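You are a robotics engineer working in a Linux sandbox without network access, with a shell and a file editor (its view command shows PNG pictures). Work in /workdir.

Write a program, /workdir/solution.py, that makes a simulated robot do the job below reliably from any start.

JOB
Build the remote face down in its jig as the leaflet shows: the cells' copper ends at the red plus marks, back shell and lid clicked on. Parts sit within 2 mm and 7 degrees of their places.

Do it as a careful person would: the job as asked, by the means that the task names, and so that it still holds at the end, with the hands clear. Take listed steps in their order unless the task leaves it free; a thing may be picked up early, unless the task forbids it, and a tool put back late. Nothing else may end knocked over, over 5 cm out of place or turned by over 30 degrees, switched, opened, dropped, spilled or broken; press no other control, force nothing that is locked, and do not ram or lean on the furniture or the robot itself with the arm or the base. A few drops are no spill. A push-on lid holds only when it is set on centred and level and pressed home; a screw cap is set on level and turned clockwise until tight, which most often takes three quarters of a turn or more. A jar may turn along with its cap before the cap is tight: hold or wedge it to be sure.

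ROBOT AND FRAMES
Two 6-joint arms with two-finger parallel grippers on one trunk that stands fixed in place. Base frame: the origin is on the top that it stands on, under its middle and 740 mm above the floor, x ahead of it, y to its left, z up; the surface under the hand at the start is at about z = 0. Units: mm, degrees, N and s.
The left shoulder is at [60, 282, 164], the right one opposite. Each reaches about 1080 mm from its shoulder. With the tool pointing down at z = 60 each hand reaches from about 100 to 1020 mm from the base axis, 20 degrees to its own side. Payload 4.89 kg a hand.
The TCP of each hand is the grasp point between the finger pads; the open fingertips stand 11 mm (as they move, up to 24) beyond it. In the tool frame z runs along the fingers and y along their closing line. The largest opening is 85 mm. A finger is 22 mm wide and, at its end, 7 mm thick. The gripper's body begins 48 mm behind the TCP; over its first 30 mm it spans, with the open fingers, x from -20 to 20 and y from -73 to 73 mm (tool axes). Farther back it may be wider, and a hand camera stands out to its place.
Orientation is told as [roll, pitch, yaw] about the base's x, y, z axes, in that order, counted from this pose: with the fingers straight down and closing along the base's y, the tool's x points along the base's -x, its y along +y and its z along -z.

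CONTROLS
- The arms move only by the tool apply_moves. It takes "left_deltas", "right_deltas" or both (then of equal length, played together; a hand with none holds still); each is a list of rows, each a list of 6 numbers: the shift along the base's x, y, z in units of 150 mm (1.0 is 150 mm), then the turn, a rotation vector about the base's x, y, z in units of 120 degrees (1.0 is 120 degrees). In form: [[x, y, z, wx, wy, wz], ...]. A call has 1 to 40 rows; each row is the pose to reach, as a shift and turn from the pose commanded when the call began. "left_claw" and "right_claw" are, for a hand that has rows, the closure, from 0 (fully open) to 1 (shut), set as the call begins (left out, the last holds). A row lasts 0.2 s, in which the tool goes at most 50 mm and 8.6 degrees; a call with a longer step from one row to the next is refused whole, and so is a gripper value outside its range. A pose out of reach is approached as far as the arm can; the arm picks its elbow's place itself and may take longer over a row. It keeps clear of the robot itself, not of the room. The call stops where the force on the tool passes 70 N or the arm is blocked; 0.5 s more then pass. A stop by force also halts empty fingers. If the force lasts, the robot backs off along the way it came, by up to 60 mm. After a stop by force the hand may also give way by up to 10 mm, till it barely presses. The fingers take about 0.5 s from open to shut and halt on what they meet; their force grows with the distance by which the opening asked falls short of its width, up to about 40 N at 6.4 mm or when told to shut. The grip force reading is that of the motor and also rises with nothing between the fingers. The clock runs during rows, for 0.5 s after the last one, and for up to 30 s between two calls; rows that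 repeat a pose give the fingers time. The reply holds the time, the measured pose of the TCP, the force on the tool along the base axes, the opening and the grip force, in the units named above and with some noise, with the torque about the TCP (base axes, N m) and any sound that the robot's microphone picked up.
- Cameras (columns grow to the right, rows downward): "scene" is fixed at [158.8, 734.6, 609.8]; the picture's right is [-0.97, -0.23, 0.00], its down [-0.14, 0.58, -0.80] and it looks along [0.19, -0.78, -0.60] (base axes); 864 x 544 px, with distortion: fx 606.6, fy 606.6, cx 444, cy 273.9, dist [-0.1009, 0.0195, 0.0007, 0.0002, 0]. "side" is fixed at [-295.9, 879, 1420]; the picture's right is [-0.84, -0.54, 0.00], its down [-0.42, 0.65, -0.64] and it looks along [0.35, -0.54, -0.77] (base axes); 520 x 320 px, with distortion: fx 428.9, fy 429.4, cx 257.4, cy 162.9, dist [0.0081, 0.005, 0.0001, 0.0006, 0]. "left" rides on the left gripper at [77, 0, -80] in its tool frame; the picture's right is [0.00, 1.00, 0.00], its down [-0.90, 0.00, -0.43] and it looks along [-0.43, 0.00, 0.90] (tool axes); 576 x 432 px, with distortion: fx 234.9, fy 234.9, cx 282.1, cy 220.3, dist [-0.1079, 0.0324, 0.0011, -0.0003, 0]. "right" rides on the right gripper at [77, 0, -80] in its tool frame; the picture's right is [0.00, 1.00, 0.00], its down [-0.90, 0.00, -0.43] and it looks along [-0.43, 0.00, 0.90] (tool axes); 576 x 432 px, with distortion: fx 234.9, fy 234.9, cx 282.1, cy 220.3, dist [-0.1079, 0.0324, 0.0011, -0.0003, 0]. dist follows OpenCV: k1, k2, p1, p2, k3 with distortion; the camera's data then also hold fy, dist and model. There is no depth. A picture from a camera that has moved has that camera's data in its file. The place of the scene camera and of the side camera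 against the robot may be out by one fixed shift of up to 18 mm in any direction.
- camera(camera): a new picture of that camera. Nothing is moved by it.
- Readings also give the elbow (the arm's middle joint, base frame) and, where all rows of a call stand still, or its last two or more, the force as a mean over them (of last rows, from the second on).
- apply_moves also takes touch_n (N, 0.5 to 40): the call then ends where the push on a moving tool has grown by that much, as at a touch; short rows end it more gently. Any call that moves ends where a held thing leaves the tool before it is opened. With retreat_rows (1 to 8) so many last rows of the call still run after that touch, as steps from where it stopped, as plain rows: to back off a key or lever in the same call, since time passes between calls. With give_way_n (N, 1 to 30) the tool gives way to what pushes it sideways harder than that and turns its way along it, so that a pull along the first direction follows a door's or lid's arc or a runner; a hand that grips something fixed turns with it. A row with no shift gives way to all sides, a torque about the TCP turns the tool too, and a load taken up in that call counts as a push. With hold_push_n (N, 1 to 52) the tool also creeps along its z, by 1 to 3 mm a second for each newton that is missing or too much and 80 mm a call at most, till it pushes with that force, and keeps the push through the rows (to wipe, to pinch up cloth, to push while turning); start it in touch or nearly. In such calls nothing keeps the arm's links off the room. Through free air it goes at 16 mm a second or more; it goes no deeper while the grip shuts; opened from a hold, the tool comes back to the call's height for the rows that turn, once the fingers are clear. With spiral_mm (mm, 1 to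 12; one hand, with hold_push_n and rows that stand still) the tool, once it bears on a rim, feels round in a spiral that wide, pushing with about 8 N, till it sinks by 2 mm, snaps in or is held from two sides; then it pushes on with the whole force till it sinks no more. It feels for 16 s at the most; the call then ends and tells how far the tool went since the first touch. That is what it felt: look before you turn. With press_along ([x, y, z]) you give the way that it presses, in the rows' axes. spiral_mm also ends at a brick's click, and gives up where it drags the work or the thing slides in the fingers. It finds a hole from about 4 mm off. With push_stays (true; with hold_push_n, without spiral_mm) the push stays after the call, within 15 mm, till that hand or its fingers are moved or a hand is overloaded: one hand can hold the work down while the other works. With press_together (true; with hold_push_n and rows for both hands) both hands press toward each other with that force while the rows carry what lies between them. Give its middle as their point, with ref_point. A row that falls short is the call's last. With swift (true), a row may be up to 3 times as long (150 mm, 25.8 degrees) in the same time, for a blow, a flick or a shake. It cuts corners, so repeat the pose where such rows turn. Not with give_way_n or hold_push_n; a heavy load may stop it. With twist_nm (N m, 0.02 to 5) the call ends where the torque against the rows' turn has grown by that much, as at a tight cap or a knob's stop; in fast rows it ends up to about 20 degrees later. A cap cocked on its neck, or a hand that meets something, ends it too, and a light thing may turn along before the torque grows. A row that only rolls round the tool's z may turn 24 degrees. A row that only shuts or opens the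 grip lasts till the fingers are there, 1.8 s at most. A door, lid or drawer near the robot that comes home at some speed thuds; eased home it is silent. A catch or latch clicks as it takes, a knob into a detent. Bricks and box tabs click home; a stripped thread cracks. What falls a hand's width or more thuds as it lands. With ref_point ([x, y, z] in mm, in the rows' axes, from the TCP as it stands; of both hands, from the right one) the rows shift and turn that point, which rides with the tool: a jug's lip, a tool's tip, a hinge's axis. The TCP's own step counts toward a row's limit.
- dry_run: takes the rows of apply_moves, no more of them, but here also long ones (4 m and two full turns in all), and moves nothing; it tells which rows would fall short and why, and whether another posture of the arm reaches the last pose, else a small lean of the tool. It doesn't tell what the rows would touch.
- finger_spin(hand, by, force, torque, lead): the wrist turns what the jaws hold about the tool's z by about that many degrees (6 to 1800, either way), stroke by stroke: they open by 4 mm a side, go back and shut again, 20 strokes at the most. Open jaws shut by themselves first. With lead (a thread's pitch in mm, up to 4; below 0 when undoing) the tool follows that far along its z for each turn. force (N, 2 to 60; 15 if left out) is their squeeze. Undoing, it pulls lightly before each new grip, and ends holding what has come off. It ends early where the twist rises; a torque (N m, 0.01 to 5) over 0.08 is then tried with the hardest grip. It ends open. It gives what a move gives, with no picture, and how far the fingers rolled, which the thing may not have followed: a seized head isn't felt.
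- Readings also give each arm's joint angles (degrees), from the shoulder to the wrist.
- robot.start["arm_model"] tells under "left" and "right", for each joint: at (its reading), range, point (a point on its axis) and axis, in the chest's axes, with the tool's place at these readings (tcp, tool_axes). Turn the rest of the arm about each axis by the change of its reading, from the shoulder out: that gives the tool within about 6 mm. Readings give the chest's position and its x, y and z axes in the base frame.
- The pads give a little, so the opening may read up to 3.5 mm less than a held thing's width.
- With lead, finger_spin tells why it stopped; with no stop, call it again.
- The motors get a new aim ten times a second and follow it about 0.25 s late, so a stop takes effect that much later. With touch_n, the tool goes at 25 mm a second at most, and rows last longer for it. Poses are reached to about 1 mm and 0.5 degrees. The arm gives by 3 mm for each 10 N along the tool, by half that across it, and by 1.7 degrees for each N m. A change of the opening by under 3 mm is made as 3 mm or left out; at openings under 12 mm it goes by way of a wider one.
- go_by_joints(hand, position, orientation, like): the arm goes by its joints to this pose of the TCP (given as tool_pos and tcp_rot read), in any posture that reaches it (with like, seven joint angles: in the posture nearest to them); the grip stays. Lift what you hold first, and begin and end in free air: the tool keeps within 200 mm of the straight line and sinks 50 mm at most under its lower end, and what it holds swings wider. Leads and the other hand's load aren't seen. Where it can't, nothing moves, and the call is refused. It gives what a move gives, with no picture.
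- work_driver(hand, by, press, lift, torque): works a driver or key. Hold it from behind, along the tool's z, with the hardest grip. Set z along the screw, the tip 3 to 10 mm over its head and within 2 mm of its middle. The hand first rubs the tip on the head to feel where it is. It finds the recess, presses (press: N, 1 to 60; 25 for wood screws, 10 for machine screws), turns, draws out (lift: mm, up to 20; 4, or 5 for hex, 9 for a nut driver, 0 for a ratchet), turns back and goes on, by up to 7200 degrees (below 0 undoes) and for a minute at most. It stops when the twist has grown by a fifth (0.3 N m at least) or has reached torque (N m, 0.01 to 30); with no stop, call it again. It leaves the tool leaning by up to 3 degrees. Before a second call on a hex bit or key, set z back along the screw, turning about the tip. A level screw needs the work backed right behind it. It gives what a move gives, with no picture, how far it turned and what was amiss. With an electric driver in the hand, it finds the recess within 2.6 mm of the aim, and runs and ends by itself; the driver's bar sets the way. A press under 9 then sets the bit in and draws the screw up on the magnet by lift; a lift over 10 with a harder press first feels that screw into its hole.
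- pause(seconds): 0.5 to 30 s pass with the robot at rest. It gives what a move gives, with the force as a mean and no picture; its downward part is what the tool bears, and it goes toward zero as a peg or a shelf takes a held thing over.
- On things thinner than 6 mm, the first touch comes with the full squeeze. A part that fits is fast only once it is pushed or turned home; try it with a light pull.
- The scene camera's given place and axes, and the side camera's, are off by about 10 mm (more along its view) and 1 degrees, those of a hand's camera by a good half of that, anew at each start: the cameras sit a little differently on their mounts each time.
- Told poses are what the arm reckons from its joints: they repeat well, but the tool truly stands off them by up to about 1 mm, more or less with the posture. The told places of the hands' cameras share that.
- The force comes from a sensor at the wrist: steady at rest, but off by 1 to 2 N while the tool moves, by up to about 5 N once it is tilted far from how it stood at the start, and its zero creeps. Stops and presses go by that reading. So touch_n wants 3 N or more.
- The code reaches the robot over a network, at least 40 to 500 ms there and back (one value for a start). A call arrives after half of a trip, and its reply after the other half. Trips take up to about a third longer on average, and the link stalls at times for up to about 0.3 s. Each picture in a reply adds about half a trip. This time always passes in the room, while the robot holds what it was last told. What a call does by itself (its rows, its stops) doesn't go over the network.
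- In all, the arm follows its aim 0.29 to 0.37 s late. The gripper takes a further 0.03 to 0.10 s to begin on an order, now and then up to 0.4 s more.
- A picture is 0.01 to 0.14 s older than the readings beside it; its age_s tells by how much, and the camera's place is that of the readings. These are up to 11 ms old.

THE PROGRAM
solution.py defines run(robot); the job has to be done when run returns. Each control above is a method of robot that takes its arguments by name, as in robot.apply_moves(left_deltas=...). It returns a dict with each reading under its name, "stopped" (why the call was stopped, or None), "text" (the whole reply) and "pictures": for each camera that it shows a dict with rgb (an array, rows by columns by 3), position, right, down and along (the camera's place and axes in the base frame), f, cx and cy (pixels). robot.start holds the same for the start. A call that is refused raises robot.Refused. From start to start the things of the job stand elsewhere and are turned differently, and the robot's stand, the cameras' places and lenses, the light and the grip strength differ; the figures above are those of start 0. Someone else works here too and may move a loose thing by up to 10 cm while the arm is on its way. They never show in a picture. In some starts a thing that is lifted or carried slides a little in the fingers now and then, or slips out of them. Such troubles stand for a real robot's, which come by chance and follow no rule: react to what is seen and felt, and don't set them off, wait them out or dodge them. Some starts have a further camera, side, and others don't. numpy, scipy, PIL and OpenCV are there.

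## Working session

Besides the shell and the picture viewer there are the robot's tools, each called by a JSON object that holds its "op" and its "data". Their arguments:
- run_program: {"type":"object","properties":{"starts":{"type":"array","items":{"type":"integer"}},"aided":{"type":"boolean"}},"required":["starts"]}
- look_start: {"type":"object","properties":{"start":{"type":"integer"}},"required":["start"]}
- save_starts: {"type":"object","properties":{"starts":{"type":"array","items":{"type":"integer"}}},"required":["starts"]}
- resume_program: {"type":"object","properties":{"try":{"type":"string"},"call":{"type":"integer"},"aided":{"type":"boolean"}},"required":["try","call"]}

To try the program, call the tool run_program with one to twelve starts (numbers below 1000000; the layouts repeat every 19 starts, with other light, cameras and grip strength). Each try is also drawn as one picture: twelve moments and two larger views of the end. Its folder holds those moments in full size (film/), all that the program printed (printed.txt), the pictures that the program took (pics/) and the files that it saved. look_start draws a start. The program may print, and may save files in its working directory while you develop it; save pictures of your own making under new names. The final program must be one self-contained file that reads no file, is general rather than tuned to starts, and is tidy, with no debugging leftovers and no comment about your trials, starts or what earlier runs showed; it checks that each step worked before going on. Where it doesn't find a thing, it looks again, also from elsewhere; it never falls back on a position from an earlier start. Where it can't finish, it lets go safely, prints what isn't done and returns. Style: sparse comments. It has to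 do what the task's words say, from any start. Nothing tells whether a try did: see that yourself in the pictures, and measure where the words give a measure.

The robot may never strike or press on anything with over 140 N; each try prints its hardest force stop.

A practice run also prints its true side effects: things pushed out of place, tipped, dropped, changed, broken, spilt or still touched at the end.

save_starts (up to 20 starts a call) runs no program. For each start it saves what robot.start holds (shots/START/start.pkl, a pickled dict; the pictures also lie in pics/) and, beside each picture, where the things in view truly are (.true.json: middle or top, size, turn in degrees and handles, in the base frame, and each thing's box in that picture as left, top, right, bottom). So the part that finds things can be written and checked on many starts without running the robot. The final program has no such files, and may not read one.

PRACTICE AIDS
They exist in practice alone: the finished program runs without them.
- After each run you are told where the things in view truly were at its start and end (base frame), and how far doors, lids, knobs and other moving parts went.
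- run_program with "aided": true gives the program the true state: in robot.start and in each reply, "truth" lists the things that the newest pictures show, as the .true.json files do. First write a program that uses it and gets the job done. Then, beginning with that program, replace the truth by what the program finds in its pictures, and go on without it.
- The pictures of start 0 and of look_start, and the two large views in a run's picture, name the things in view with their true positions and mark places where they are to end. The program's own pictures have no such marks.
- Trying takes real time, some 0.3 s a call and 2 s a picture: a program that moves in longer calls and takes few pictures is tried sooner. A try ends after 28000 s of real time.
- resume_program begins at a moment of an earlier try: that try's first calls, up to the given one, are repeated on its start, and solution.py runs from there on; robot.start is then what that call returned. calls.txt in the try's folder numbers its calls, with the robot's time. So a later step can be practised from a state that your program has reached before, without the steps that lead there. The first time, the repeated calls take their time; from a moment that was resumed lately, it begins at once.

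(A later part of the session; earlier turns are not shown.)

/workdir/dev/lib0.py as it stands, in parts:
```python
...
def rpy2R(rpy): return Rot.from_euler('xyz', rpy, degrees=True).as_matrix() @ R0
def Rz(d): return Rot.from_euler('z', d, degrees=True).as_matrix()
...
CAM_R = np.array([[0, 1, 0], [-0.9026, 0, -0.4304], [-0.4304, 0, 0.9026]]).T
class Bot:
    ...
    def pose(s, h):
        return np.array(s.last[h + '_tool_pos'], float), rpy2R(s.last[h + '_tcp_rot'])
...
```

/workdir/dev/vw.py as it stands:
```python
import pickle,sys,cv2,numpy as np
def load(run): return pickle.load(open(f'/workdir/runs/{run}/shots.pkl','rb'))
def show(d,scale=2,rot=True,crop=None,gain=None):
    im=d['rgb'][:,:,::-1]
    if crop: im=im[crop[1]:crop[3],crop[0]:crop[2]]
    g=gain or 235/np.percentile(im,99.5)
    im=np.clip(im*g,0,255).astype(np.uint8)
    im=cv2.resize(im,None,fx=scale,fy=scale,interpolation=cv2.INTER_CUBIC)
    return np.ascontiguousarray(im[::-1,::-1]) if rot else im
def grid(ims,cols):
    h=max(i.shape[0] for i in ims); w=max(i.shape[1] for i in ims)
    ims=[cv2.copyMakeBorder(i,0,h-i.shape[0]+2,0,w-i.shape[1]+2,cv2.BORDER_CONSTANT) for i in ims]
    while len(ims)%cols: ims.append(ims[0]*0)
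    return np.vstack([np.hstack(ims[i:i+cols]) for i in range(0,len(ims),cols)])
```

View /workdir/tmp/a.png

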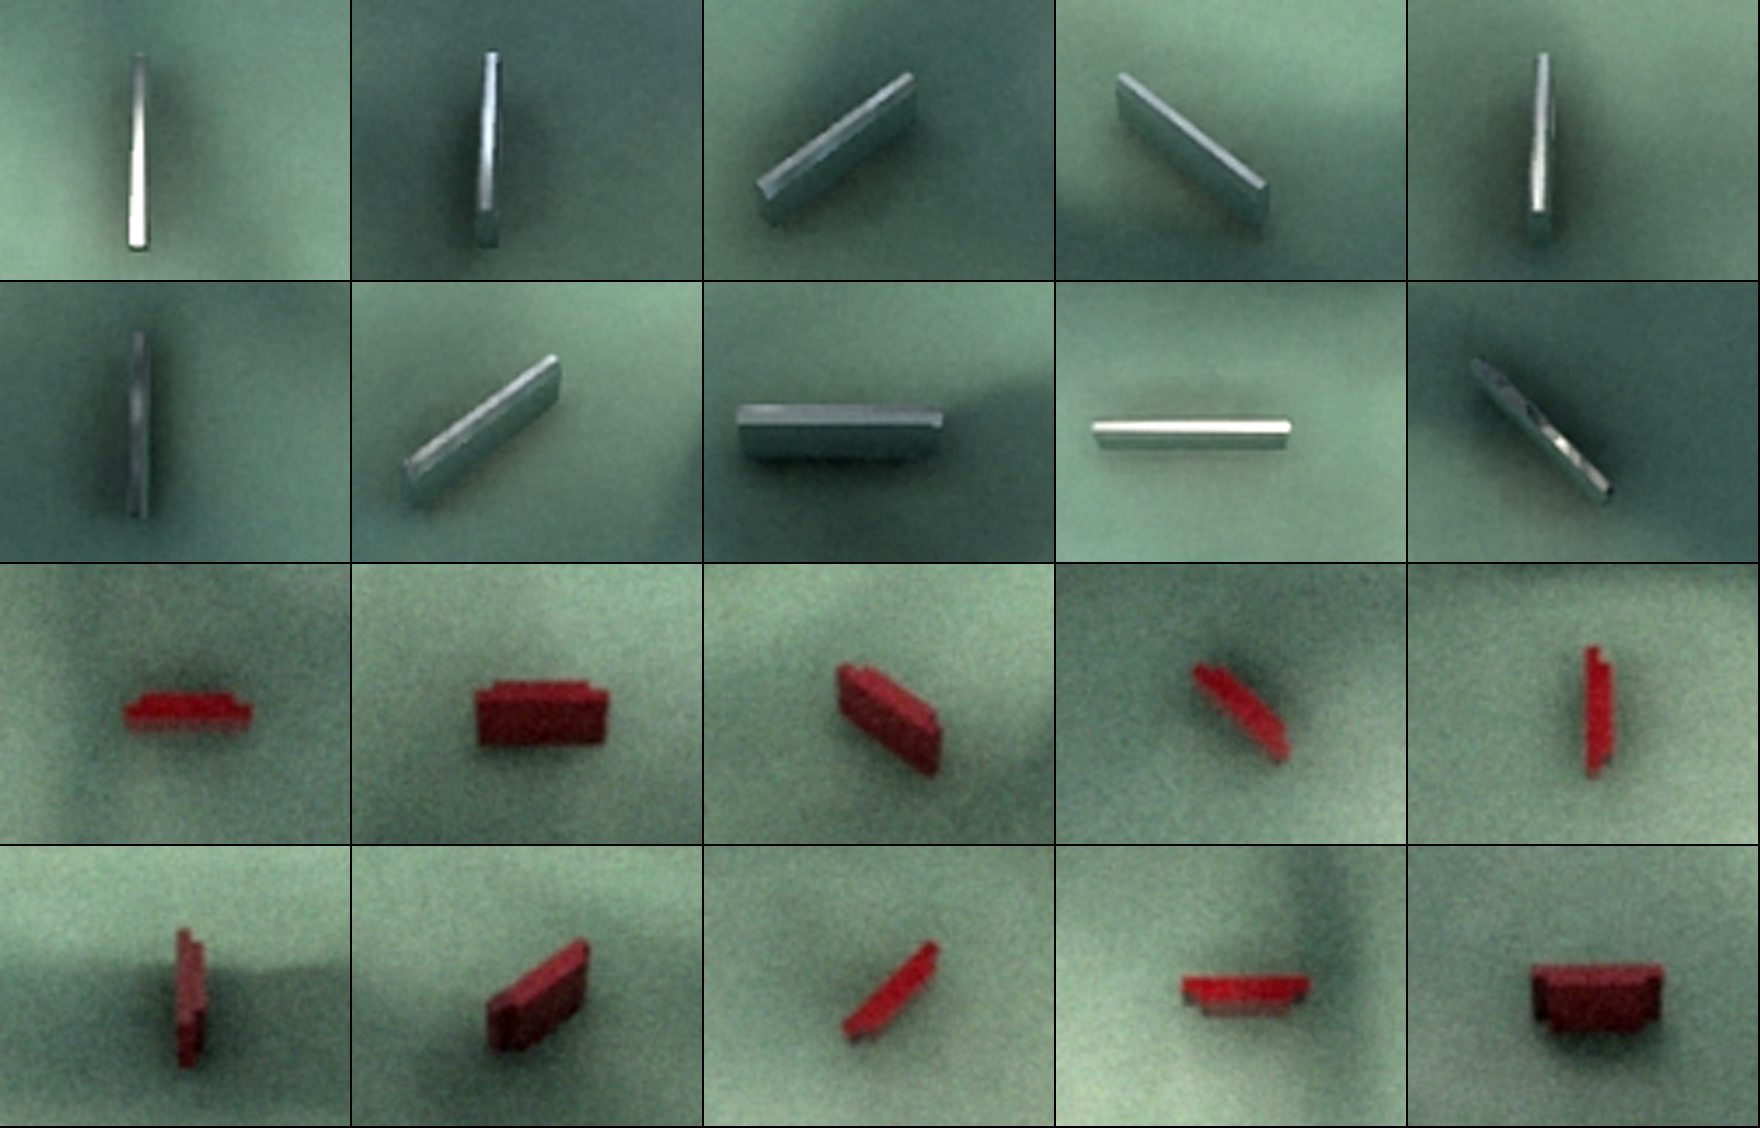

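View /workdir/tmp/b.png

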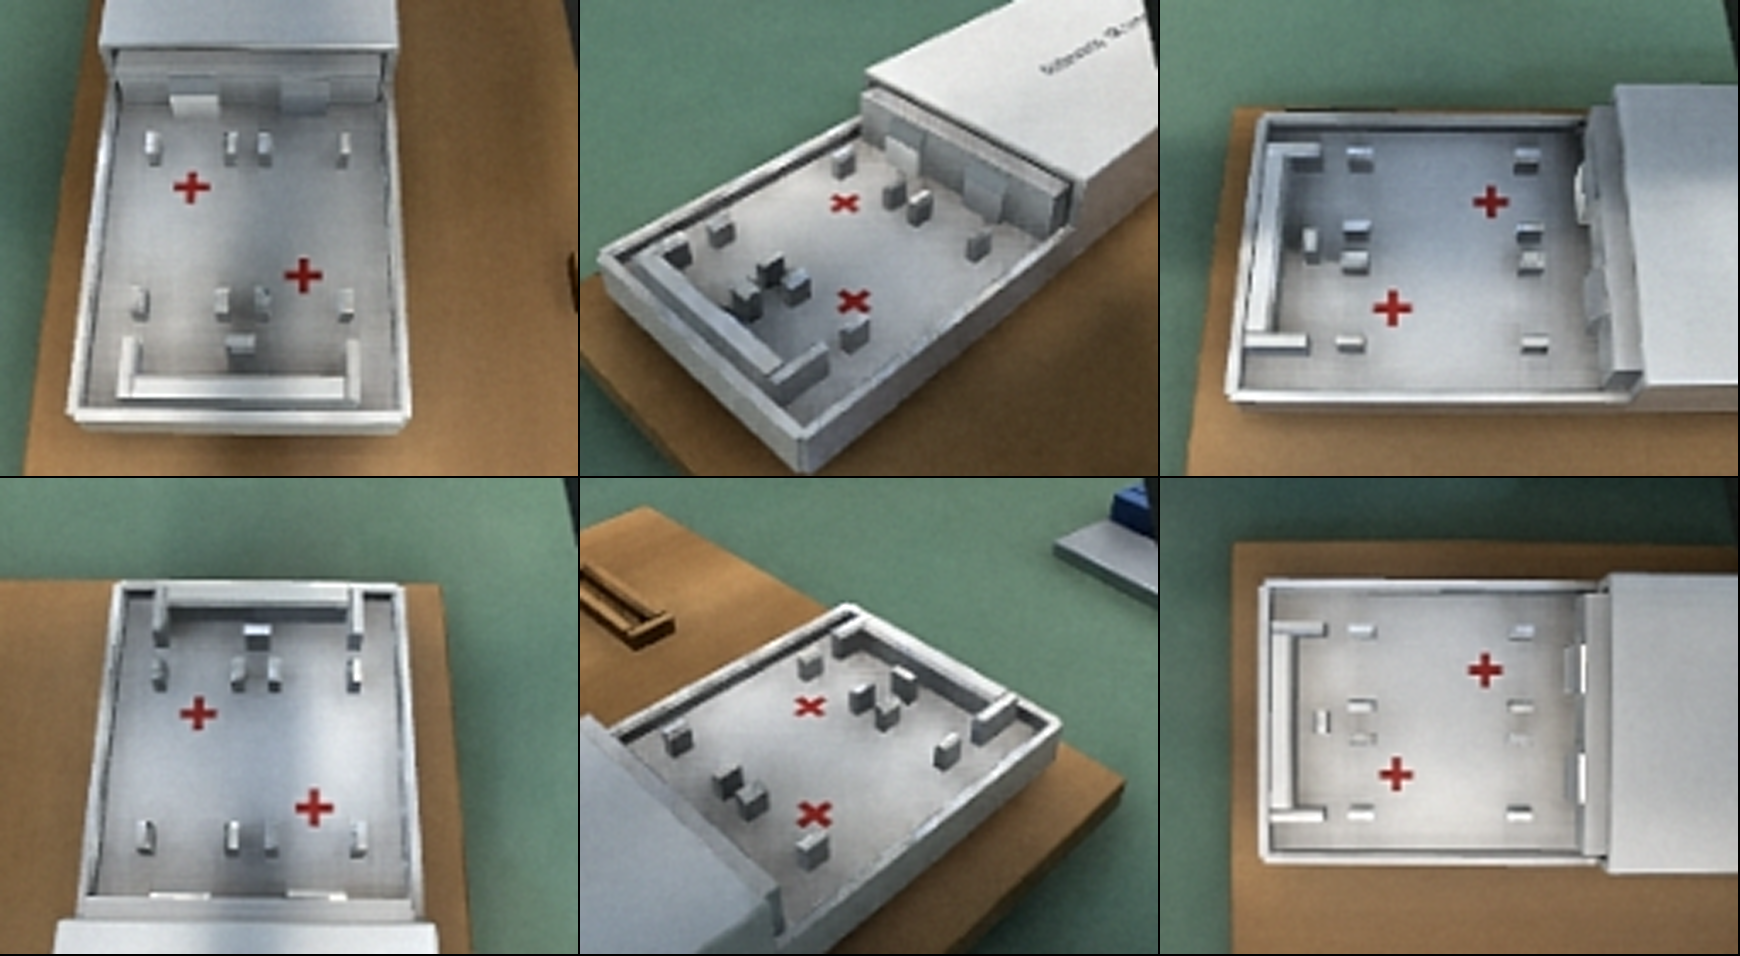

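```bash
cd /workdir/dev; python3 -c "
from vw import *
S=load('005_start0')
def g(tag): return [s for s in S if s['tag']==tag][0]
a=[show(g(t),2.6,crop=(130,165,440,285)) for t in ('pcb 34 0','pcb 34 55')]
b=[show(g(t),2.6,crop=(205,160,360,280)) for t in ('disp -101 55','disp 34 55','mat -146 55','btn -146 55','pcb -56 25','lid 114 55','top 97 55','cell 97 10')]
A=grid(a,2);B=grid(b,4)
cv2.imwrite('../tmp/a.png',np.vstack([A[:,:1616],B[:,:1616]]))
"
```

```text
(no output)
```

View /workdir/tmp/a.png

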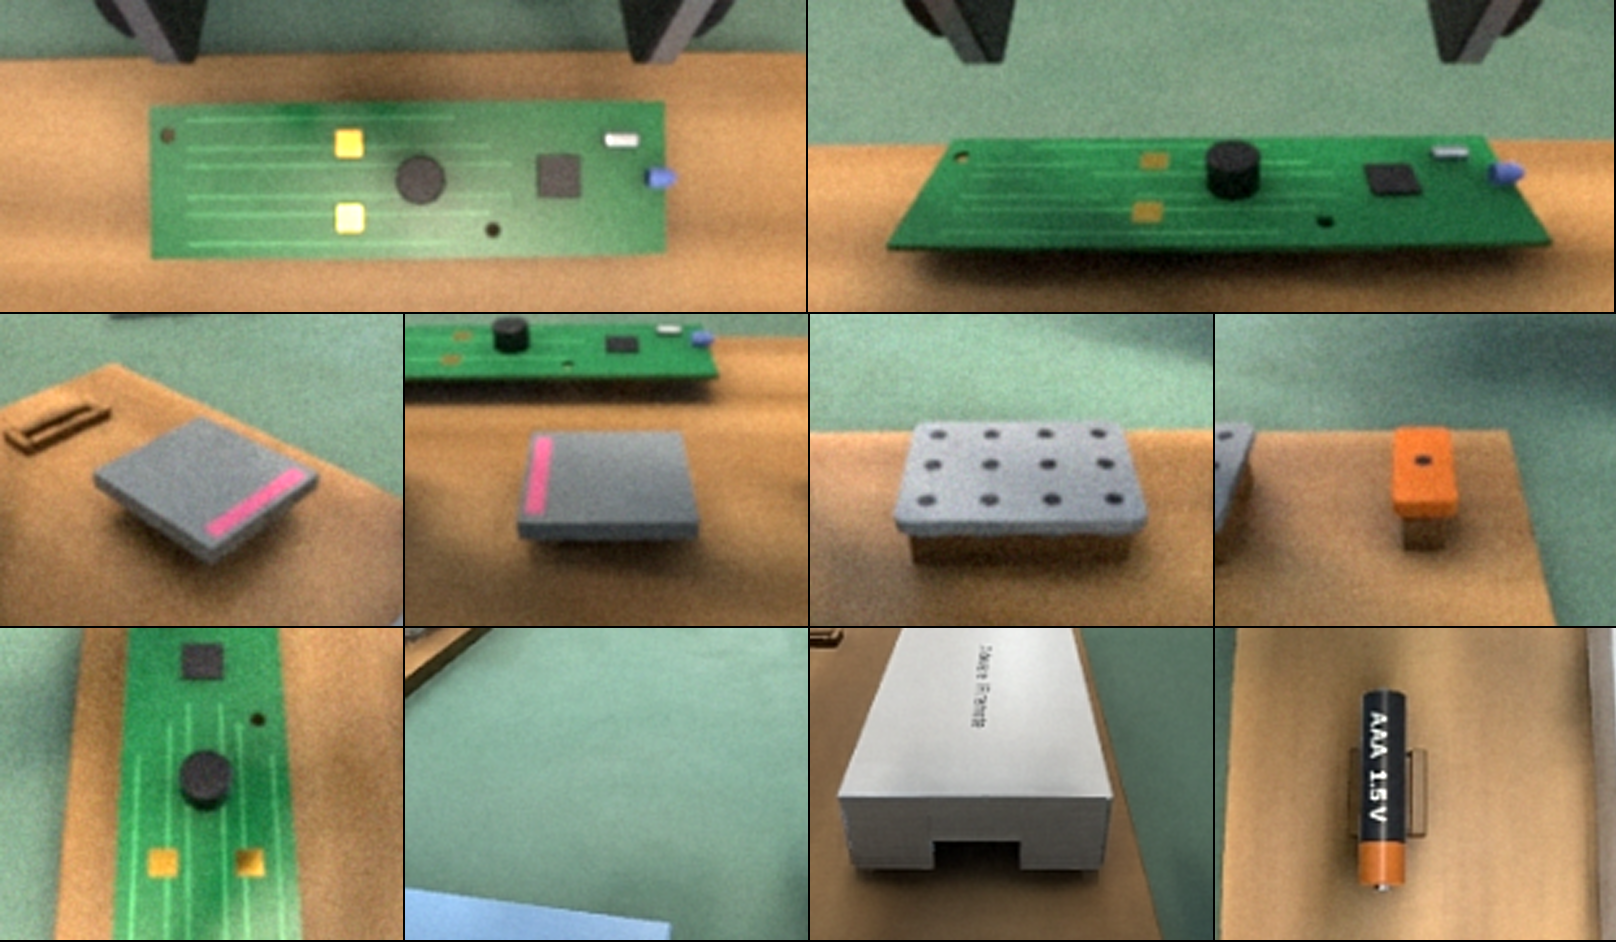

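```bash
cd /workdir/dev; python3 -c "
from vw import *
from lib0 import *
np.set_printoptions(precision=2,suppress=True,linewidth=150)
S=load('005_start0')
for cam in ('right','left'):
  A=[]
  for s in S:
    if s['cam']!=cam: continue
    p=np.array(s['read'][cam+'_tool_pos']);R=rpy2R(s['read'][cam+'_tcp_rot'])
    Rc=np.array([s['right'],s['down'],s['along']]).T
    A.append(np.r_[R.T@(s['position']-p),Rot.from_matrix((R@CAM_R).T@Rc).as_rotvec(degrees=True),s['age_s']])
  A=np.array(A);print(cam,A.mean(0),A.std(0));print(A[::9])
for k in range(0,19,3):
  d=pickle.load(open(f'../shots/{k}/start.pkl','rb'))
  for cam in ('right','left'):
    s=d['pictures'][cam]
    p=np.array(d[cam+'_tool_pos']);R=rpy2R(d[cam+'_tcp_rot'])
    Rc=np.array([s['right'],s['down'],s['along']]).T
    print(k,cam,R.T@(s['position']-p),Rot.from_matrix((R@CAM_R).T@Rc).as_rotvec(degrees=True),s['f'],s['cx'],s['cy'],s['dist']*100)
print(S[3]['read']['text'])
"
```

```text
right [ 76.9   -0.07 -80.4    0.03  -0.     0.01   0.03] [0.29 0.23 0.16 0.04 0.04 0.03 0.01]
[[ 77.23   0.06 -80.42   0.    -0.08  -0.03   0.02]
 [ 76.76  -0.11 -80.17   0.02   0.01   0.07   0.04]
 [ 77.06  -0.14 -80.37   0.06   0.01   0.03   0.04]
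 [ 77.28   0.22 -80.52  -0.03  -0.07  -0.05   0.04]
 [ 76.95  -0.21 -80.16   0.05   0.02   0.01   0.03]
 [ 76.33  -0.08 -79.95   0.05  -0.09  -0.02   0.05]
 [ 76.68   0.04 -80.35  -0.02  -0.03   0.06   0.04]
 [ 76.99  -0.17 -80.45  -0.     0.     0.07   0.04]
 [ 76.26   0.21 -80.59   0.06  -0.04  -0.05   0.05]]
left [ 77.13  -0.23 -79.66   0.03  -0.01   0.02   0.04] [0.54 0.48 0.26 0.04 0.04 0.04 0.01]
[[ 76.54  -0.75 -79.77  -0.03  -0.     0.03   0.04]
 [ 77.39   0.58 -79.81   0.07   0.05   0.01   0.04]
 [ 76.84  -0.96 -79.7    0.06  -0.05  -0.01   0.05]
 [ 77.54  -0.21 -80.19   0.04  -0.04   0.02   0.03]]
0 right [ 76.7  -0.3 -80.4] [-0.   -0.03  0.03] 234.9 282.1 220.3 [-10.79   3.24   0.11  -0.03   0.  ]
0 left [ 77.6  -0.4 -79.8] [ 0.08 -0.03 -0.01] 234.9 282.1 220.3 [-10.79   3.24   0.11  -0.03   0.  ]
3 right [ 76.64  -0.16 -80.07] [ 0.   -0.05  0.  ] 234.9 282.1 220.3 [-10.79   3.24   0.11  -0.03   0.  ]
3 left [ 77.8  -0.4 -79.5] [ 0.01 -0.   -0.01] 234.9 282.1 220.3 [-10.79   3.24   0.11  -0.03   0.  ]
6 right [ 76.7  -0.1 -80.3] [-0.04 -0.03  0.03] 234.9 282.1 220.3 [-10.79   3.24   0.11  -0.03   0.  ]
6 left [ 77.5   -0.64 -79.9 ] [ 0.01 -0.03 -0.03] 234.9 282.1 220.3 [-10.79   3.24   0.11  -0.03   0.  ]
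9 right [ 76.64   0.1  -80.37] [-0.05 -0.04  0.12] 234.9 282.1 220.3 [-10.79   3.24   0.11  -0.03   0.  ]
9 left [ 77.5  -0.3 -79.4] [-0.02  0.01  0.09] 234.9 282.1 220.3 [-10.79   3.24   0.11  -0.03   0.  ]
12 right [ 76.6   0.1 -80.4] [ 0.08  0.01 -0.13] 234.9 282.1 220.3 [-10.79   3.24   0.11  -0.03   0.  ]
12 left [ 76.6  -0.8 -79.5] [ 0.05 -0.05 -0.13] 234.9 282.1 220.3 [-10.79   3.24   0.11  -0.03   0.  ]
15 right [ 77.04   0.   -80.07] [-0.    0.08 -0.07] 234.9 282.1 220.3 [-10.79   3.24   0.11  -0.03   0.  ]
15 left [ 76.7  -0.3 -79.6] [ 0.06  0.06 -0.05] 234.9 282.1 220.3 [-10.79   3.24   0.11  -0.03   0.  ]
18 right [ 76.62   0.28 -80.57] [ 0.1  -0.1   0.02] 234.9 282.1 220.3 [-10.79   3.24   0.11  -0.03   0.  ]
18 left [ 76.4  -0.2 -79.8] [ 0.09 -0.09  0.03] 234.9 282.1 220.3 [-10.79   3.24   0.11  -0.03   0.  ]
time: 19.7
left_tool_pos: [399.8, 449.7, 330.1]
left_tcp_rot: [-0.1, 0.0, 0.0]
left_ft_force: [0.1, -1.5, -0.2]
left_mean force: [0.06, -1.29, -0.06]
left_ft_torque: [0.22, 0.02, 0.01]
left_gripper_width: 85.2
left_finger_force: 0.0
left_joint angles: [-28.1, -24.7, 0.0, 111.5, 86.7, 90.0, -28.1]
left_elbow: [-93.1, 330.1, 550.0]
right_tool_pos: [278.2, -90.4, 59.3]
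right_tcp_rot: [0.0, -24.6, -44.9]
right_ft_force: [1.1, 0.9, -0.4]
right_mean force: [1.16, 1.03, -0.32]
right_ft_torque: [-0.17, 0.1, -0.11]
right_gripper_width: 85.2
right_finger_force: 0.1
right_joint angles: [51.6, 7.4, 0.0, 132.9, 137.3, 114.5, 97.1]
right_elbow: [88.0, -373.1, 585.9]
right joints allow a turn about the tool's z of: [70.0, -270.0]
chest position: [-0.1, -0.1, 163.9]
chest axes: [[1.0, 0.0, 0.0], [0.0, 1.0, 0.0], [0.0, 0.0, 1.0]]
```

```bash
cd /workdir/dev; cat > geo0.py <<'EOF'
import numpy as np, cv2, pickle
from scipy.spatial.transform import Rotation as Rot
from lib0 import *
from vw import *
np.set_printoptions(precision=2,suppress=True,linewidth=170)
def T_(R,p):
    T=np.eye(4);T[:3,:3]=R;T[:3,3]=p;return T
def Tv(v): return T_(Rot.from_rotvec(v[3:6],degrees=True).as_matrix(),v[:3])
def Txyz(x,y,z,yaw): return T_(Rz(yaw),[x,y,z])
def camT(s):
    Rc=np.array([s['right'],s['down'],s['along']]).T
    u,_,vt=np.linalg.svd(Rc);return T_(u@vt,s['position'])
def toolT(s):
    return T_(rpy2R(s['read'][s['cam']+'_tcp_rot']),s['read'][s['cam']+'_tool_pos'])
def proj(s,Tc,P):
    Q=(P-Tc[:3,3])@Tc[:3,:3]
    x=Q[...,0]/Q[...,2];y=Q[...,1]/Q[...,2];r=x*x+y*y
    k1,k2,p1,p2,k3=s['dist'];f=1+k1*r+k2*r*r
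    return np.stack([s['f']*(x*f+2*p1*x*y+p2*(r+2*x*x))+s['cx'],s['fy']*(y*f+p1*(r+2*y*y)+2*p2*x*y)+s['cy']],-1)
def app(T,P): return P@T[:3,:3].T+T[:3,3]
def ortho(s,Tc,To,ur,vr,z,k=8):
    u=np.arange(ur[0]*k,ur[1]*k+1)/k;v=np.arange(vr[1]*k,vr[0]*k-1,-1)/k
    U,V=np.meshgrid(u,v);P=np.stack([U,V,U*0+z],-1)
    q=proj(s,Tc,app(To,P)).astype(np.float32)
    return cv2.remap(s['rgb'][:,:,::-1],q[...,0],q[...,1],cv2.INTER_CUBIC)
def ticks(im,ur,vr,k,step=5,gain=None):
    im=np.clip(im*(gain or 240/np.percentile(im,99.5)),0,255).astype(np.uint8).copy()
    for u in range(int(np.ceil(ur[0]/step))*step,int(ur[1])+1,step):
        x=int(round((u-ur[0])*k))
        for v in range(int(np.ceil(vr[0]/step))*step,int(vr[1])+1,step):
            y=int(round((vr[1]-v)*k)); cv2.circle(im,(x,y),1,(0,255,255),-1)
        if u%(2*step)==0: cv2.putText(im,str(u),(x-10,12),0,0.4,(0,255,255),1)
    for v in range(int(np.ceil(vr[0]/step))*step,int(vr[1])+1,step):
        if v%(2*step)==0: cv2.putText(im,str(v),(0,int((vr[1]-v)*k)+4),0,0.4,(0,255,255),1)
    return im
EOF
python3 -c "
from geo0 import *
S=load('005_start0')
J=Txyz(278,-45,0,-90)
def g(tag): return [s for s in S if s['tag']==tag][0]
ims=[]
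for t in ('jigA 0 0','jigB 0 0'):
  s=g(t); ims.append(ticks(ortho(s,camT(s),J,(-105,105),(-40,40),11,8),(-105,105),(-40,40),8))
cv2.imwrite('../tmp/a.png',grid(ims,1))
"
```

```text
(no output)
```

View /workdir/tmp/a.png

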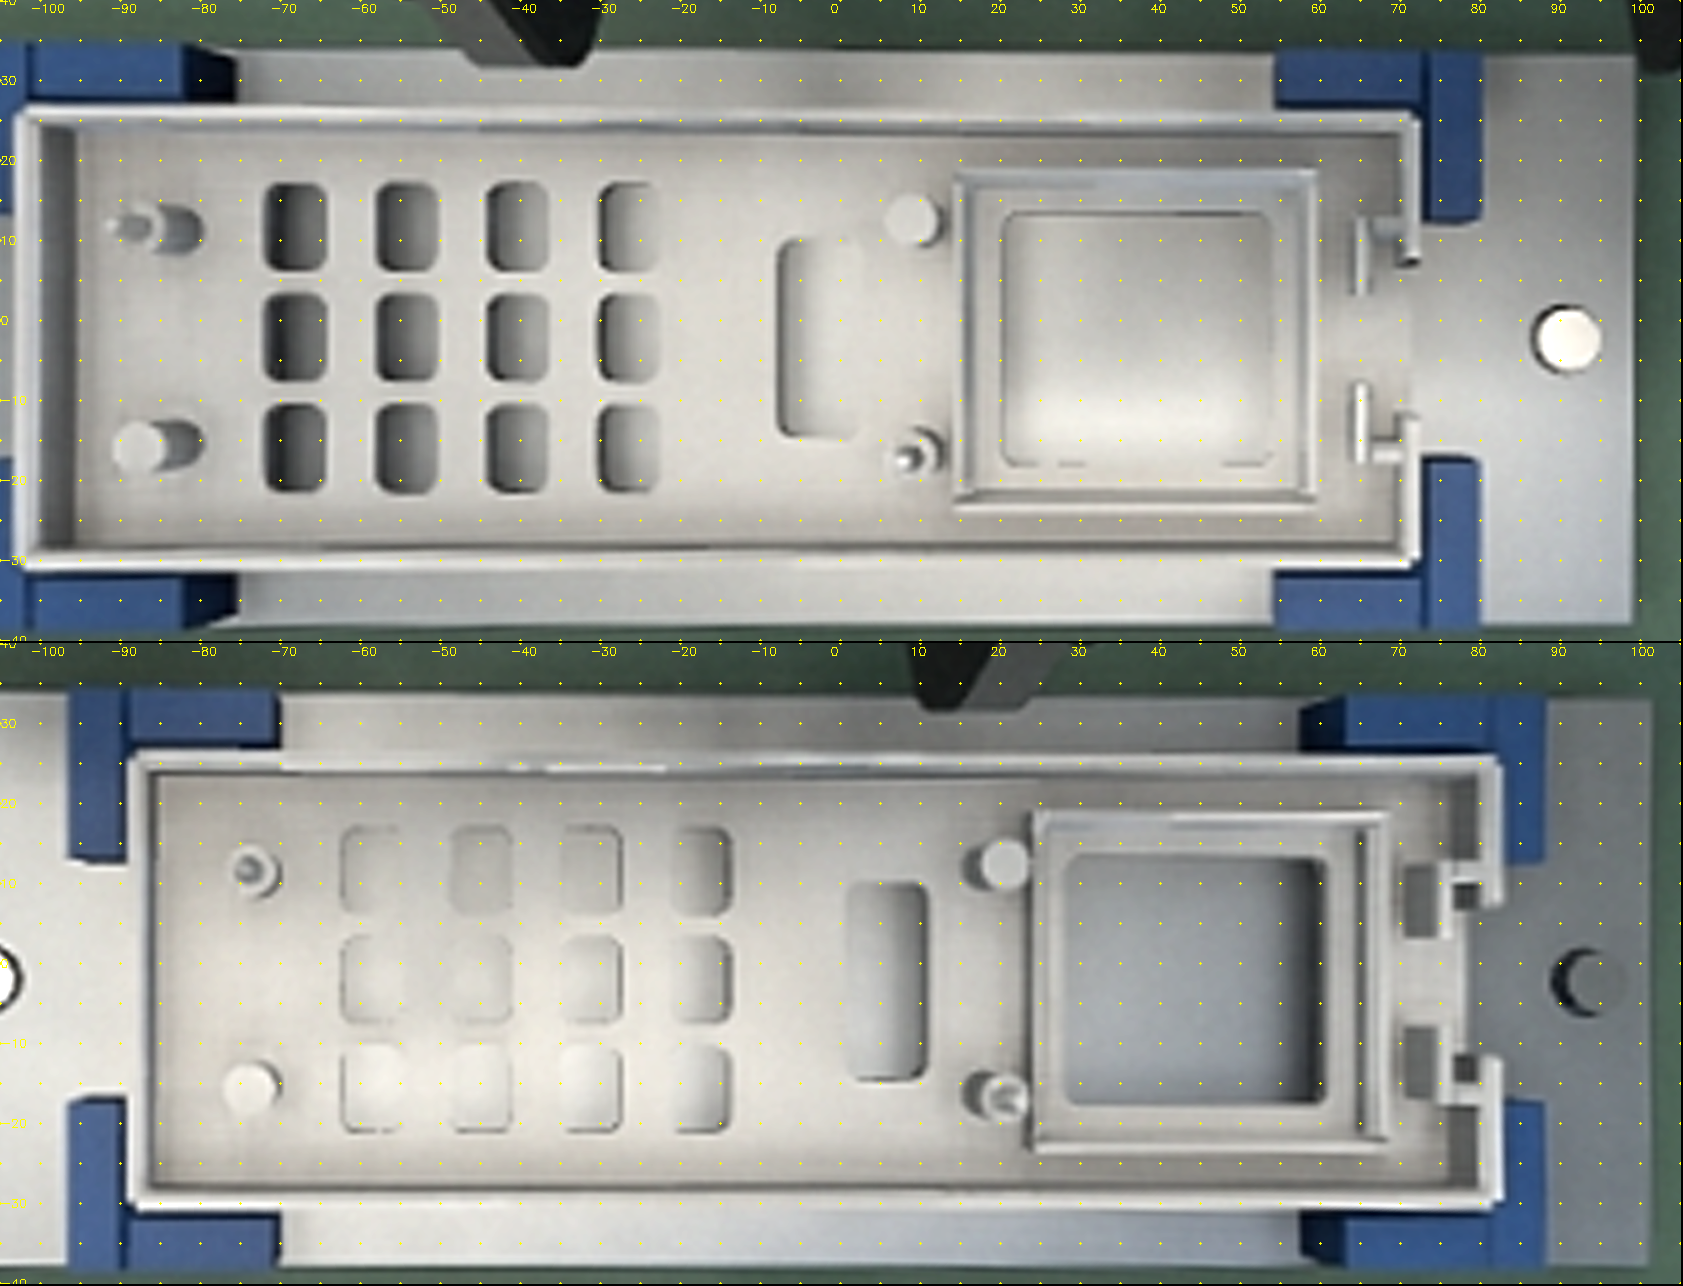

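```bash
cd /workdir/dev; cat > ba.py <<'EOF'
from geo0 import *
from scipy.optimize import least_squares
from scipy.ndimage import map_coordinates, gaussian_filter1d
def rect(u0,u1,v0,v1,z,m=0.5):
    return [([u0+m,v0,z],[u1-m,v0,z]),([u0+m,v1,z],[u1-m,v1,z]),([u0,v0+m,z],[u0,v1-m,z]),([u1,v0+m,z],[u1,v1-m,z])]
def boxe(u0,u1,v0,v1,z0,z1,m=0.5,bottom=True):
    e=rect(u0,u1,v0,v1,z1,m)+[([u,v,z0+m],[u,v,z1-m]) for u in (u0,u1) for v in (v0,v1)]
    return e+(rect(u0,u1,v0,v1,z0,m) if bottom else [])
def circ(u,v,z,r,n=12):
    a=np.arange(n)*2*np.pi/n;d=0.05
    return [([u+r*np.cos(t-d),v+r*np.sin(t-d),z],[u+r*np.cos(t+d),v+r*np.sin(t+d),z]) for t in a]
def mir(es,su=(1,),sv=(1,-1)):
    return [(np.array(a)*[i,j,1],np.array(b)*[i,j,1]) for a,b in es for i in su for j in sv]
def mirb(bs,su=(1,),sv=(1,-1)):
    return [sorted([b[0]*i,b[1]*i])+sorted([b[2]*j,b[3]*j])+list(b[4:]) for b in bs for i in su for j in sv]
def hidden(P,C,boxes,eps=0.25):
    if not len(boxes): return np.zeros(len(P),bool)
    B=np.array(boxes,float);lo=B[:,0::2]+eps;hi=B[:,1::2]-eps
    d=(C-P)[:,None,:]+1e-9
    t0=(lo-P[:,None])/d;t1=(hi-P[:,None])/d
    a=np.minimum(t0,t1).max(2);b=np.maximum(t0,t1).min(2)
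    return ((b>np.maximum(a,0))&(a<1)).any(1)
FING=mirb([[-14,14,40,62,-45,14],[-25,25,40,80,-60,-15]])
def sampler(es,ds=1.5):
    idx=[];t=[]
    for i,(a,b) in enumerate(es):
        n=max(1,int(np.linalg.norm(np.array(a)-b)/ds));idx+=[i]*n;t+=list((np.arange(n)+.5)/n)
    return np.array(idx),np.array(t)[:,None]
def pts(es,idx,t):
    E=np.array(es,float);a=E[idx,0];b=E[idx,1];d=b-a
    return a+t*d,d/np.linalg.norm(d,axis=1)[:,None]
def measure(s,Tc,To,P,D,boxes,r,fing=True):
    W=app(To,P);q=proj(s,Tc,W);tq=proj(s,Tc,app(To,P+D*.1))-q
    ln=np.linalg.norm(tq,axis=1);tq/=ln[:,None]+1e-9;n=tq[:,::-1]*[1,-1]
    Q=(W-Tc[:3,3])@Tc[:3,:3]
    ok=(q[:,0]>12)&(q[:,0]<564)&(q[:,1]>12)&(q[:,1]<420)&(Q[:,2]>30)&(ln>0.04)&(np.hypot(Q[:,0],Q[:,1])<1.5*Q[:,2])
    ok&=~hidden(P,app(np.linalg.inv(To),Tc[:3,3]),boxes)
    Ti=np.linalg.inv(toolT(s))
    if fing: ok&=~hidden(app(Ti,W),app(Ti,Tc[:3,3]),FING)
    i=np.nonzero(ok)[0]
    o=np.arange(-r-1,r+1.01,0.25)
    img=s.setdefault('f32',s['rgb'].astype(np.float32))
    if not len(i): return i,q[i],n[i],q[i,0]
    prof=0
    for k in (-1,0,1):
        X=(q[i,None]+n[i,None]*o[None,:,None]+k*tq[i,None]).astype(np.float32)
        prof=prof+cv2.remap(img,X[...,0],X[...,1],cv2.INTER_CUBIC)/3
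    g=np.linalg.norm(gaussian_filter1d(prof,2.0,axis=1,order=1,mode='nearest'),axis=2)*4
    pk=(g[:,1:-1]>=g[:,:-2])&(g[:,1:-1]>g[:,2:])&(abs(o[1:-1])<=r)
    sc=np.where(pk,g[:,1:-1]*np.exp(-.5*(o[1:-1]/(r*.6))**2),0)
    j=sc.argmax(1)+1;a=np.arange(len(i))
    y0,y1,y2=g[a,j-1],g[a,j],g[a,j+1]
    off=o[j]+.25*.5*(y0-y2)/np.minimum(y0-2*y1+y2,-1e-6)
    k=(sc.max(1)>0)&(y1>5)
    return i[k],(q[i]+n[i]*off[:,None])[k],n[i][k],np.minimum(y1[k]/20,1)
def draw(s,Tc,To,geo,k=4,crop=None,gain=None):
    es,boxes=geo;idx,t=sampler(es,.5);P,D=pts(es,idx,t)
    ok=~hidden(P,app(np.linalg.inv(To),Tc[:3,3]),boxes)
    im=show(s,k,rot=False,crop=crop,gain=gain);q=(proj(s,Tc,app(To,P[ok]))-(crop[:2] if crop else 0)+.5)*k-.5
    for x,y in q:
        if 0<=x<im.shape[1]-1 and 0<=y<im.shape[0]-1: im[int(y+.5),int(x+.5)]=(0,255,255) if im[int(y),int(x)].mean()<150 else (0,0,255)
    return np.ascontiguousarray(im[::-1,::-1])
def ba(views,geo,par,free,X,pose,radii,fitX=True,fitpose=(0,1,2,5),perview=0.,base=camT,ds=1.5,fing=True):
    par=dict(par);X=np.array(X,float);dp=np.zeros(6);dv=np.zeros((len(views),6));fitpose=list(fitpose)
    idx,t=sampler(geo(par)[0],ds);Cs=[base(s) for s in views]
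    for r in radii:
        es,boxes=geo(par);P,D=pts(es,idx,t)
        M=[measure(s,C@Tv(X)@Tv(d),pose@Tv(dp),P,D,boxes,r,fing) for s,C,d in zip(views,Cs,dv)]
        for it in range(3):
            def res(x,dv):
                p=dict(par);p.update(zip(free,x[:len(free)]));P,_=pts(geo(p)[0],idx,t)
                d=np.zeros(6);d[fitpose]=x[len(free):len(free)+len(fitpose)];W=app(pose@Tv(d),P)
                TX=Tv(x[-6:] if fitX else X)
                return np.concatenate([((proj(s,C@TX@Tv(e),W[m[0]])-m[1])*m[2]).sum(1) for s,C,m,e in zip(views,Cs,M,dv)])
            x=np.r_[[par[k] for k in free],dp[fitpose],X if fitX else []]
            r0=res(x,dv);w=np.concatenate([m[3] for m in M])/(1+(r0/max(.35,r*.25))**2)
            J=np.array([(res(x+1e-3*e,dv)-r0)*1e3 for e in np.eye(len(x))]).T
            pri=np.ones(len(x))*.5;g0=np.zeros(len(x))
            if perview:
                vi=np.concatenate([np.full(len(m[0]),i) for i,m in enumerate(M)]);Jv=np.zeros((len(r0),len(views),6))
                for a in range(6): Jv[np.arange(len(r0)),vi,a]=(res(x,dv+1e-3*np.eye(6)[a])-r0)*1e3
                J=np.c_[J,Jv.reshape(len(r0),-1)];pv=np.tile(np.r_[[1/perview**2]*3,[1/(perview*.2)**2]*3],len(views))
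                pri=np.r_[pri,pv];g0=np.r_[g0,pv*dv.ravel()]
            st=-np.linalg.solve(J.T@(J*w[:,None])+np.diag(pri),J.T@(w*r0)+g0)
            x=x+st[:len(x)]
            if perview: dv=dv+st[len(x):].reshape(-1,6)
            par.update(zip(free,x[:len(free)]));dp[fitpose]=x[len(free):len(free)+len(fitpose)]
            if fitX: X=x[-6:]
    print('n',len(r0),'med',np.median(abs(r0)).round(3),'X',X,'pose',(pose@Tv(dp))[:3,3],Rot.from_matrix((pose@Tv(dp))[:3,:3]).as_euler('xyz',degrees=True))
    print({k:round(float(par[k]),2) for k in free})
    return par,X,pose@Tv(dp),dv
EOF
cat > m_jig.py <<'EOF'
from ba import *
P0=dict(bu0=61,bu1=83.5,bv0=13,bv1=32,bz=13.5,pz=5,pu=96,pv=32,ku=-31,kp=12.6,kq=12.5,ka=3.65,kb=5,fz=11,bc=9,ba=4.5,bb=11.3,du=45.5,da=15.4,db=14.5,sz=15.5,su=76.4,sv=25,s0=9)
def geo(p):
    g=type('g',(),p);E=[];B=[]
    E+=mir([([g.bu0+.5,g.bv1,g.bz],[g.bu1-.5,g.bv1,g.bz]),([g.bu1,g.bv0+.5,g.bz],[g.bu1,g.bv1-.5,g.bz]),([g.bu0,26,g.bz],[g.bu0,g.bv1-.5,g.bz]),([77.5,g.bv0,g.bz],[g.bu1-.5,g.bv0,g.bz]),
      ([g.bu1,g.bv0+.5,g.pz],[g.bu1,g.bv1-.5,g.pz]),([g.bu0,26,g.pz],[g.bu0,g.bv1-.5,g.pz]),([g.bu0,g.bv1,g.pz+.5],[g.bu0,g.bv1,g.bz-.5]),([g.bu1,g.bv1,g.pz+.5],[g.bu1,g.bv1,g.bz-.5]),([g.bu1,g.bv0,g.pz+.5],[g.bu1,g.bv0,g.bz-.5])],(1,-1))
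    B+=mirb([[g.bu0,g.bu1,25.3,g.bv1,g.pz,g.bz],[76.8,g.bu1,g.bv0,g.bv1,g.pz,g.bz]],(1,-1))
    E+=rect(-g.pu,g.pu,-g.pv,g.pv,g.pz); B+=[[-g.pu,g.pu,-g.pv,g.pv,0,g.pz]]
    for i in range(4):
        for j in range(3):
            u=g.ku+(i-1.5)*g.kp;v=(j-1)*g.kq;E+=rect(u-g.ka,u+g.ka,v-g.kb,v+g.kb,g.fz,2)
    E+=rect(g.bc-g.ba,g.bc+g.ba,-g.bb,g.bb,g.fz,2)+rect(g.du-g.da,g.du+g.da,-g.db,g.db,g.fz,2)
    B+=[[-76.4,76.4,-25,25,9,g.fz]]+mirb([[-76.4,76.4,23,25,9,17],[74.4,76.4,8,25,9,17],[-76.4,-74.4,0,25,9,17],[25,65.5,17.3,19,9,13],[25,27,-1,19,9,13],[64,65.5,-1,19,9,13]])
    return E,B
if __name__=='__main__':
    S=load('005_start0');V=[s for s in S if s['tag'].startswith('jig')]
    J=Txyz(278,-45,0,-90)
    V0=[s for s in V if s['tag'].endswith(' 0 0')]
    par,X,J,_=ba(V0,geo,P0,[],[-7.5,2,10,0,0,0],J,[5,4,3,2],fitpose=[])
    par,X,J,_=ba(V,geo,P0,[],X,J,[8,8,6,6,4,3],fitpose=[0,1,5])
    fr=[k for k in P0 if k[0]!='s']
    par,X,J,_=ba(V,geo,P0,fr,X,J,[4,3,3,2,2,1.5],fitpose=[0,1,5])
    par,X,J,dv=ba(V,geo,par,fr,X,J,[2,1.5,1.5],fitpose=[0,1,5],perview=.1)
    print(dv.std(0));print(dv[::3])
    pickle.dump((par,X,J,dv),open('jig.pkl','wb'))
    cv2.imwrite('../tmp/a.png',grid([draw(V[i],camT(V[i])@Tv(X)@Tv(dv[i]),J,geo(par),3,(130,140,430,300)) for i in (7,3,23,18)],2))
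EOF
time python3 m_jig.py
```

```text
n 955 med 0.501 X [-6.82 -3.88 14.   -2.42 -0.32  0.15] pose [278. -45.   0.] [  0.   0. -90.]
{}
n 14535 med 0.887 X [-6.96  0.65 14.58 -0.54 -0.08 -0.06] pose [277.99 -44.94   0.  ] [  0.     0.   -89.98]
{}
n 16099 med 0.21 X [-5.51  2.26 12.37 -0.01 -0.78 -0.13] pose [278.29 -45.1    0.  ] [  0.   0. -90.]
{'bu0': 61.04, 'bu1': 83.98, 'bv0': 13.67, 'bv1': 32.76, 'bz': 13.87, 'pz': 5.26, 'pu': 94.15, 'pv': 34.23, 'ku': -31.22, 'kp': 12.5, 'kq': 12.48, 'ka': 3.51, 'kb': 4.99, 'fz': 11.9, 'bc': 9.02, 'ba': 4.81, 'bb': 11.29, 'du': 44.98, 'da': 15.43, 'db': 14.37}
n 15475 med 0.163 X [-5.44  2.26 12.36 -0.01 -0.8  -0.14] pose [278.29 -45.07   0.  ] [  0.     0.   -89.99]
{'bu0': 61.04, 'bu1': 83.99, 'bv0': 13.69, 'bv1': 32.76, 'bz': 13.87, 'pz': 5.33, 'pu': 93.91, 'pv': 34.21, 'ku': -31.2, 'kp': 12.5, 'kq': 12.48, 'ka': 3.52, 'kb': 4.99, 'fz': 11.9, 'bc': 9.03, 'ba': 4.81, 'bb': 11.29, 'du': 44.99, 'da': 15.42, 'db': 14.39}
[0.07 0.05 0.06 0.01 0.01 0.  ]
[[-0.04 -0.02 -0.08  0.01 -0.    0.01]
 [-0.05 -0.06  0.11 -0.   -0.   -0.01]
 [-0.01  0.13  0.   -0.01 -0.    0.  ]
 [ 0.07  0.13  0.01 -0.02  0.01  0.01]
 [ 0.07 -0.05  0.05  0.01  0.01 -0.  ]
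 [ 0.    0.06  0.03 -0.01 -0.    0.  ]
 [ 0.06  0.03 -0.09 -0.   -0.    0.01]
 [-0.06 -0.05 -0.05  0.   -0.01  0.01]
 [ 0.07 -0.    0.08 -0.    0.01 -0.01]
 [-0.1   0.03  0.02  0.   -0.01  0.01]]
real	0m7.462s
user	0m9.538s
sys	0m0.500s
```

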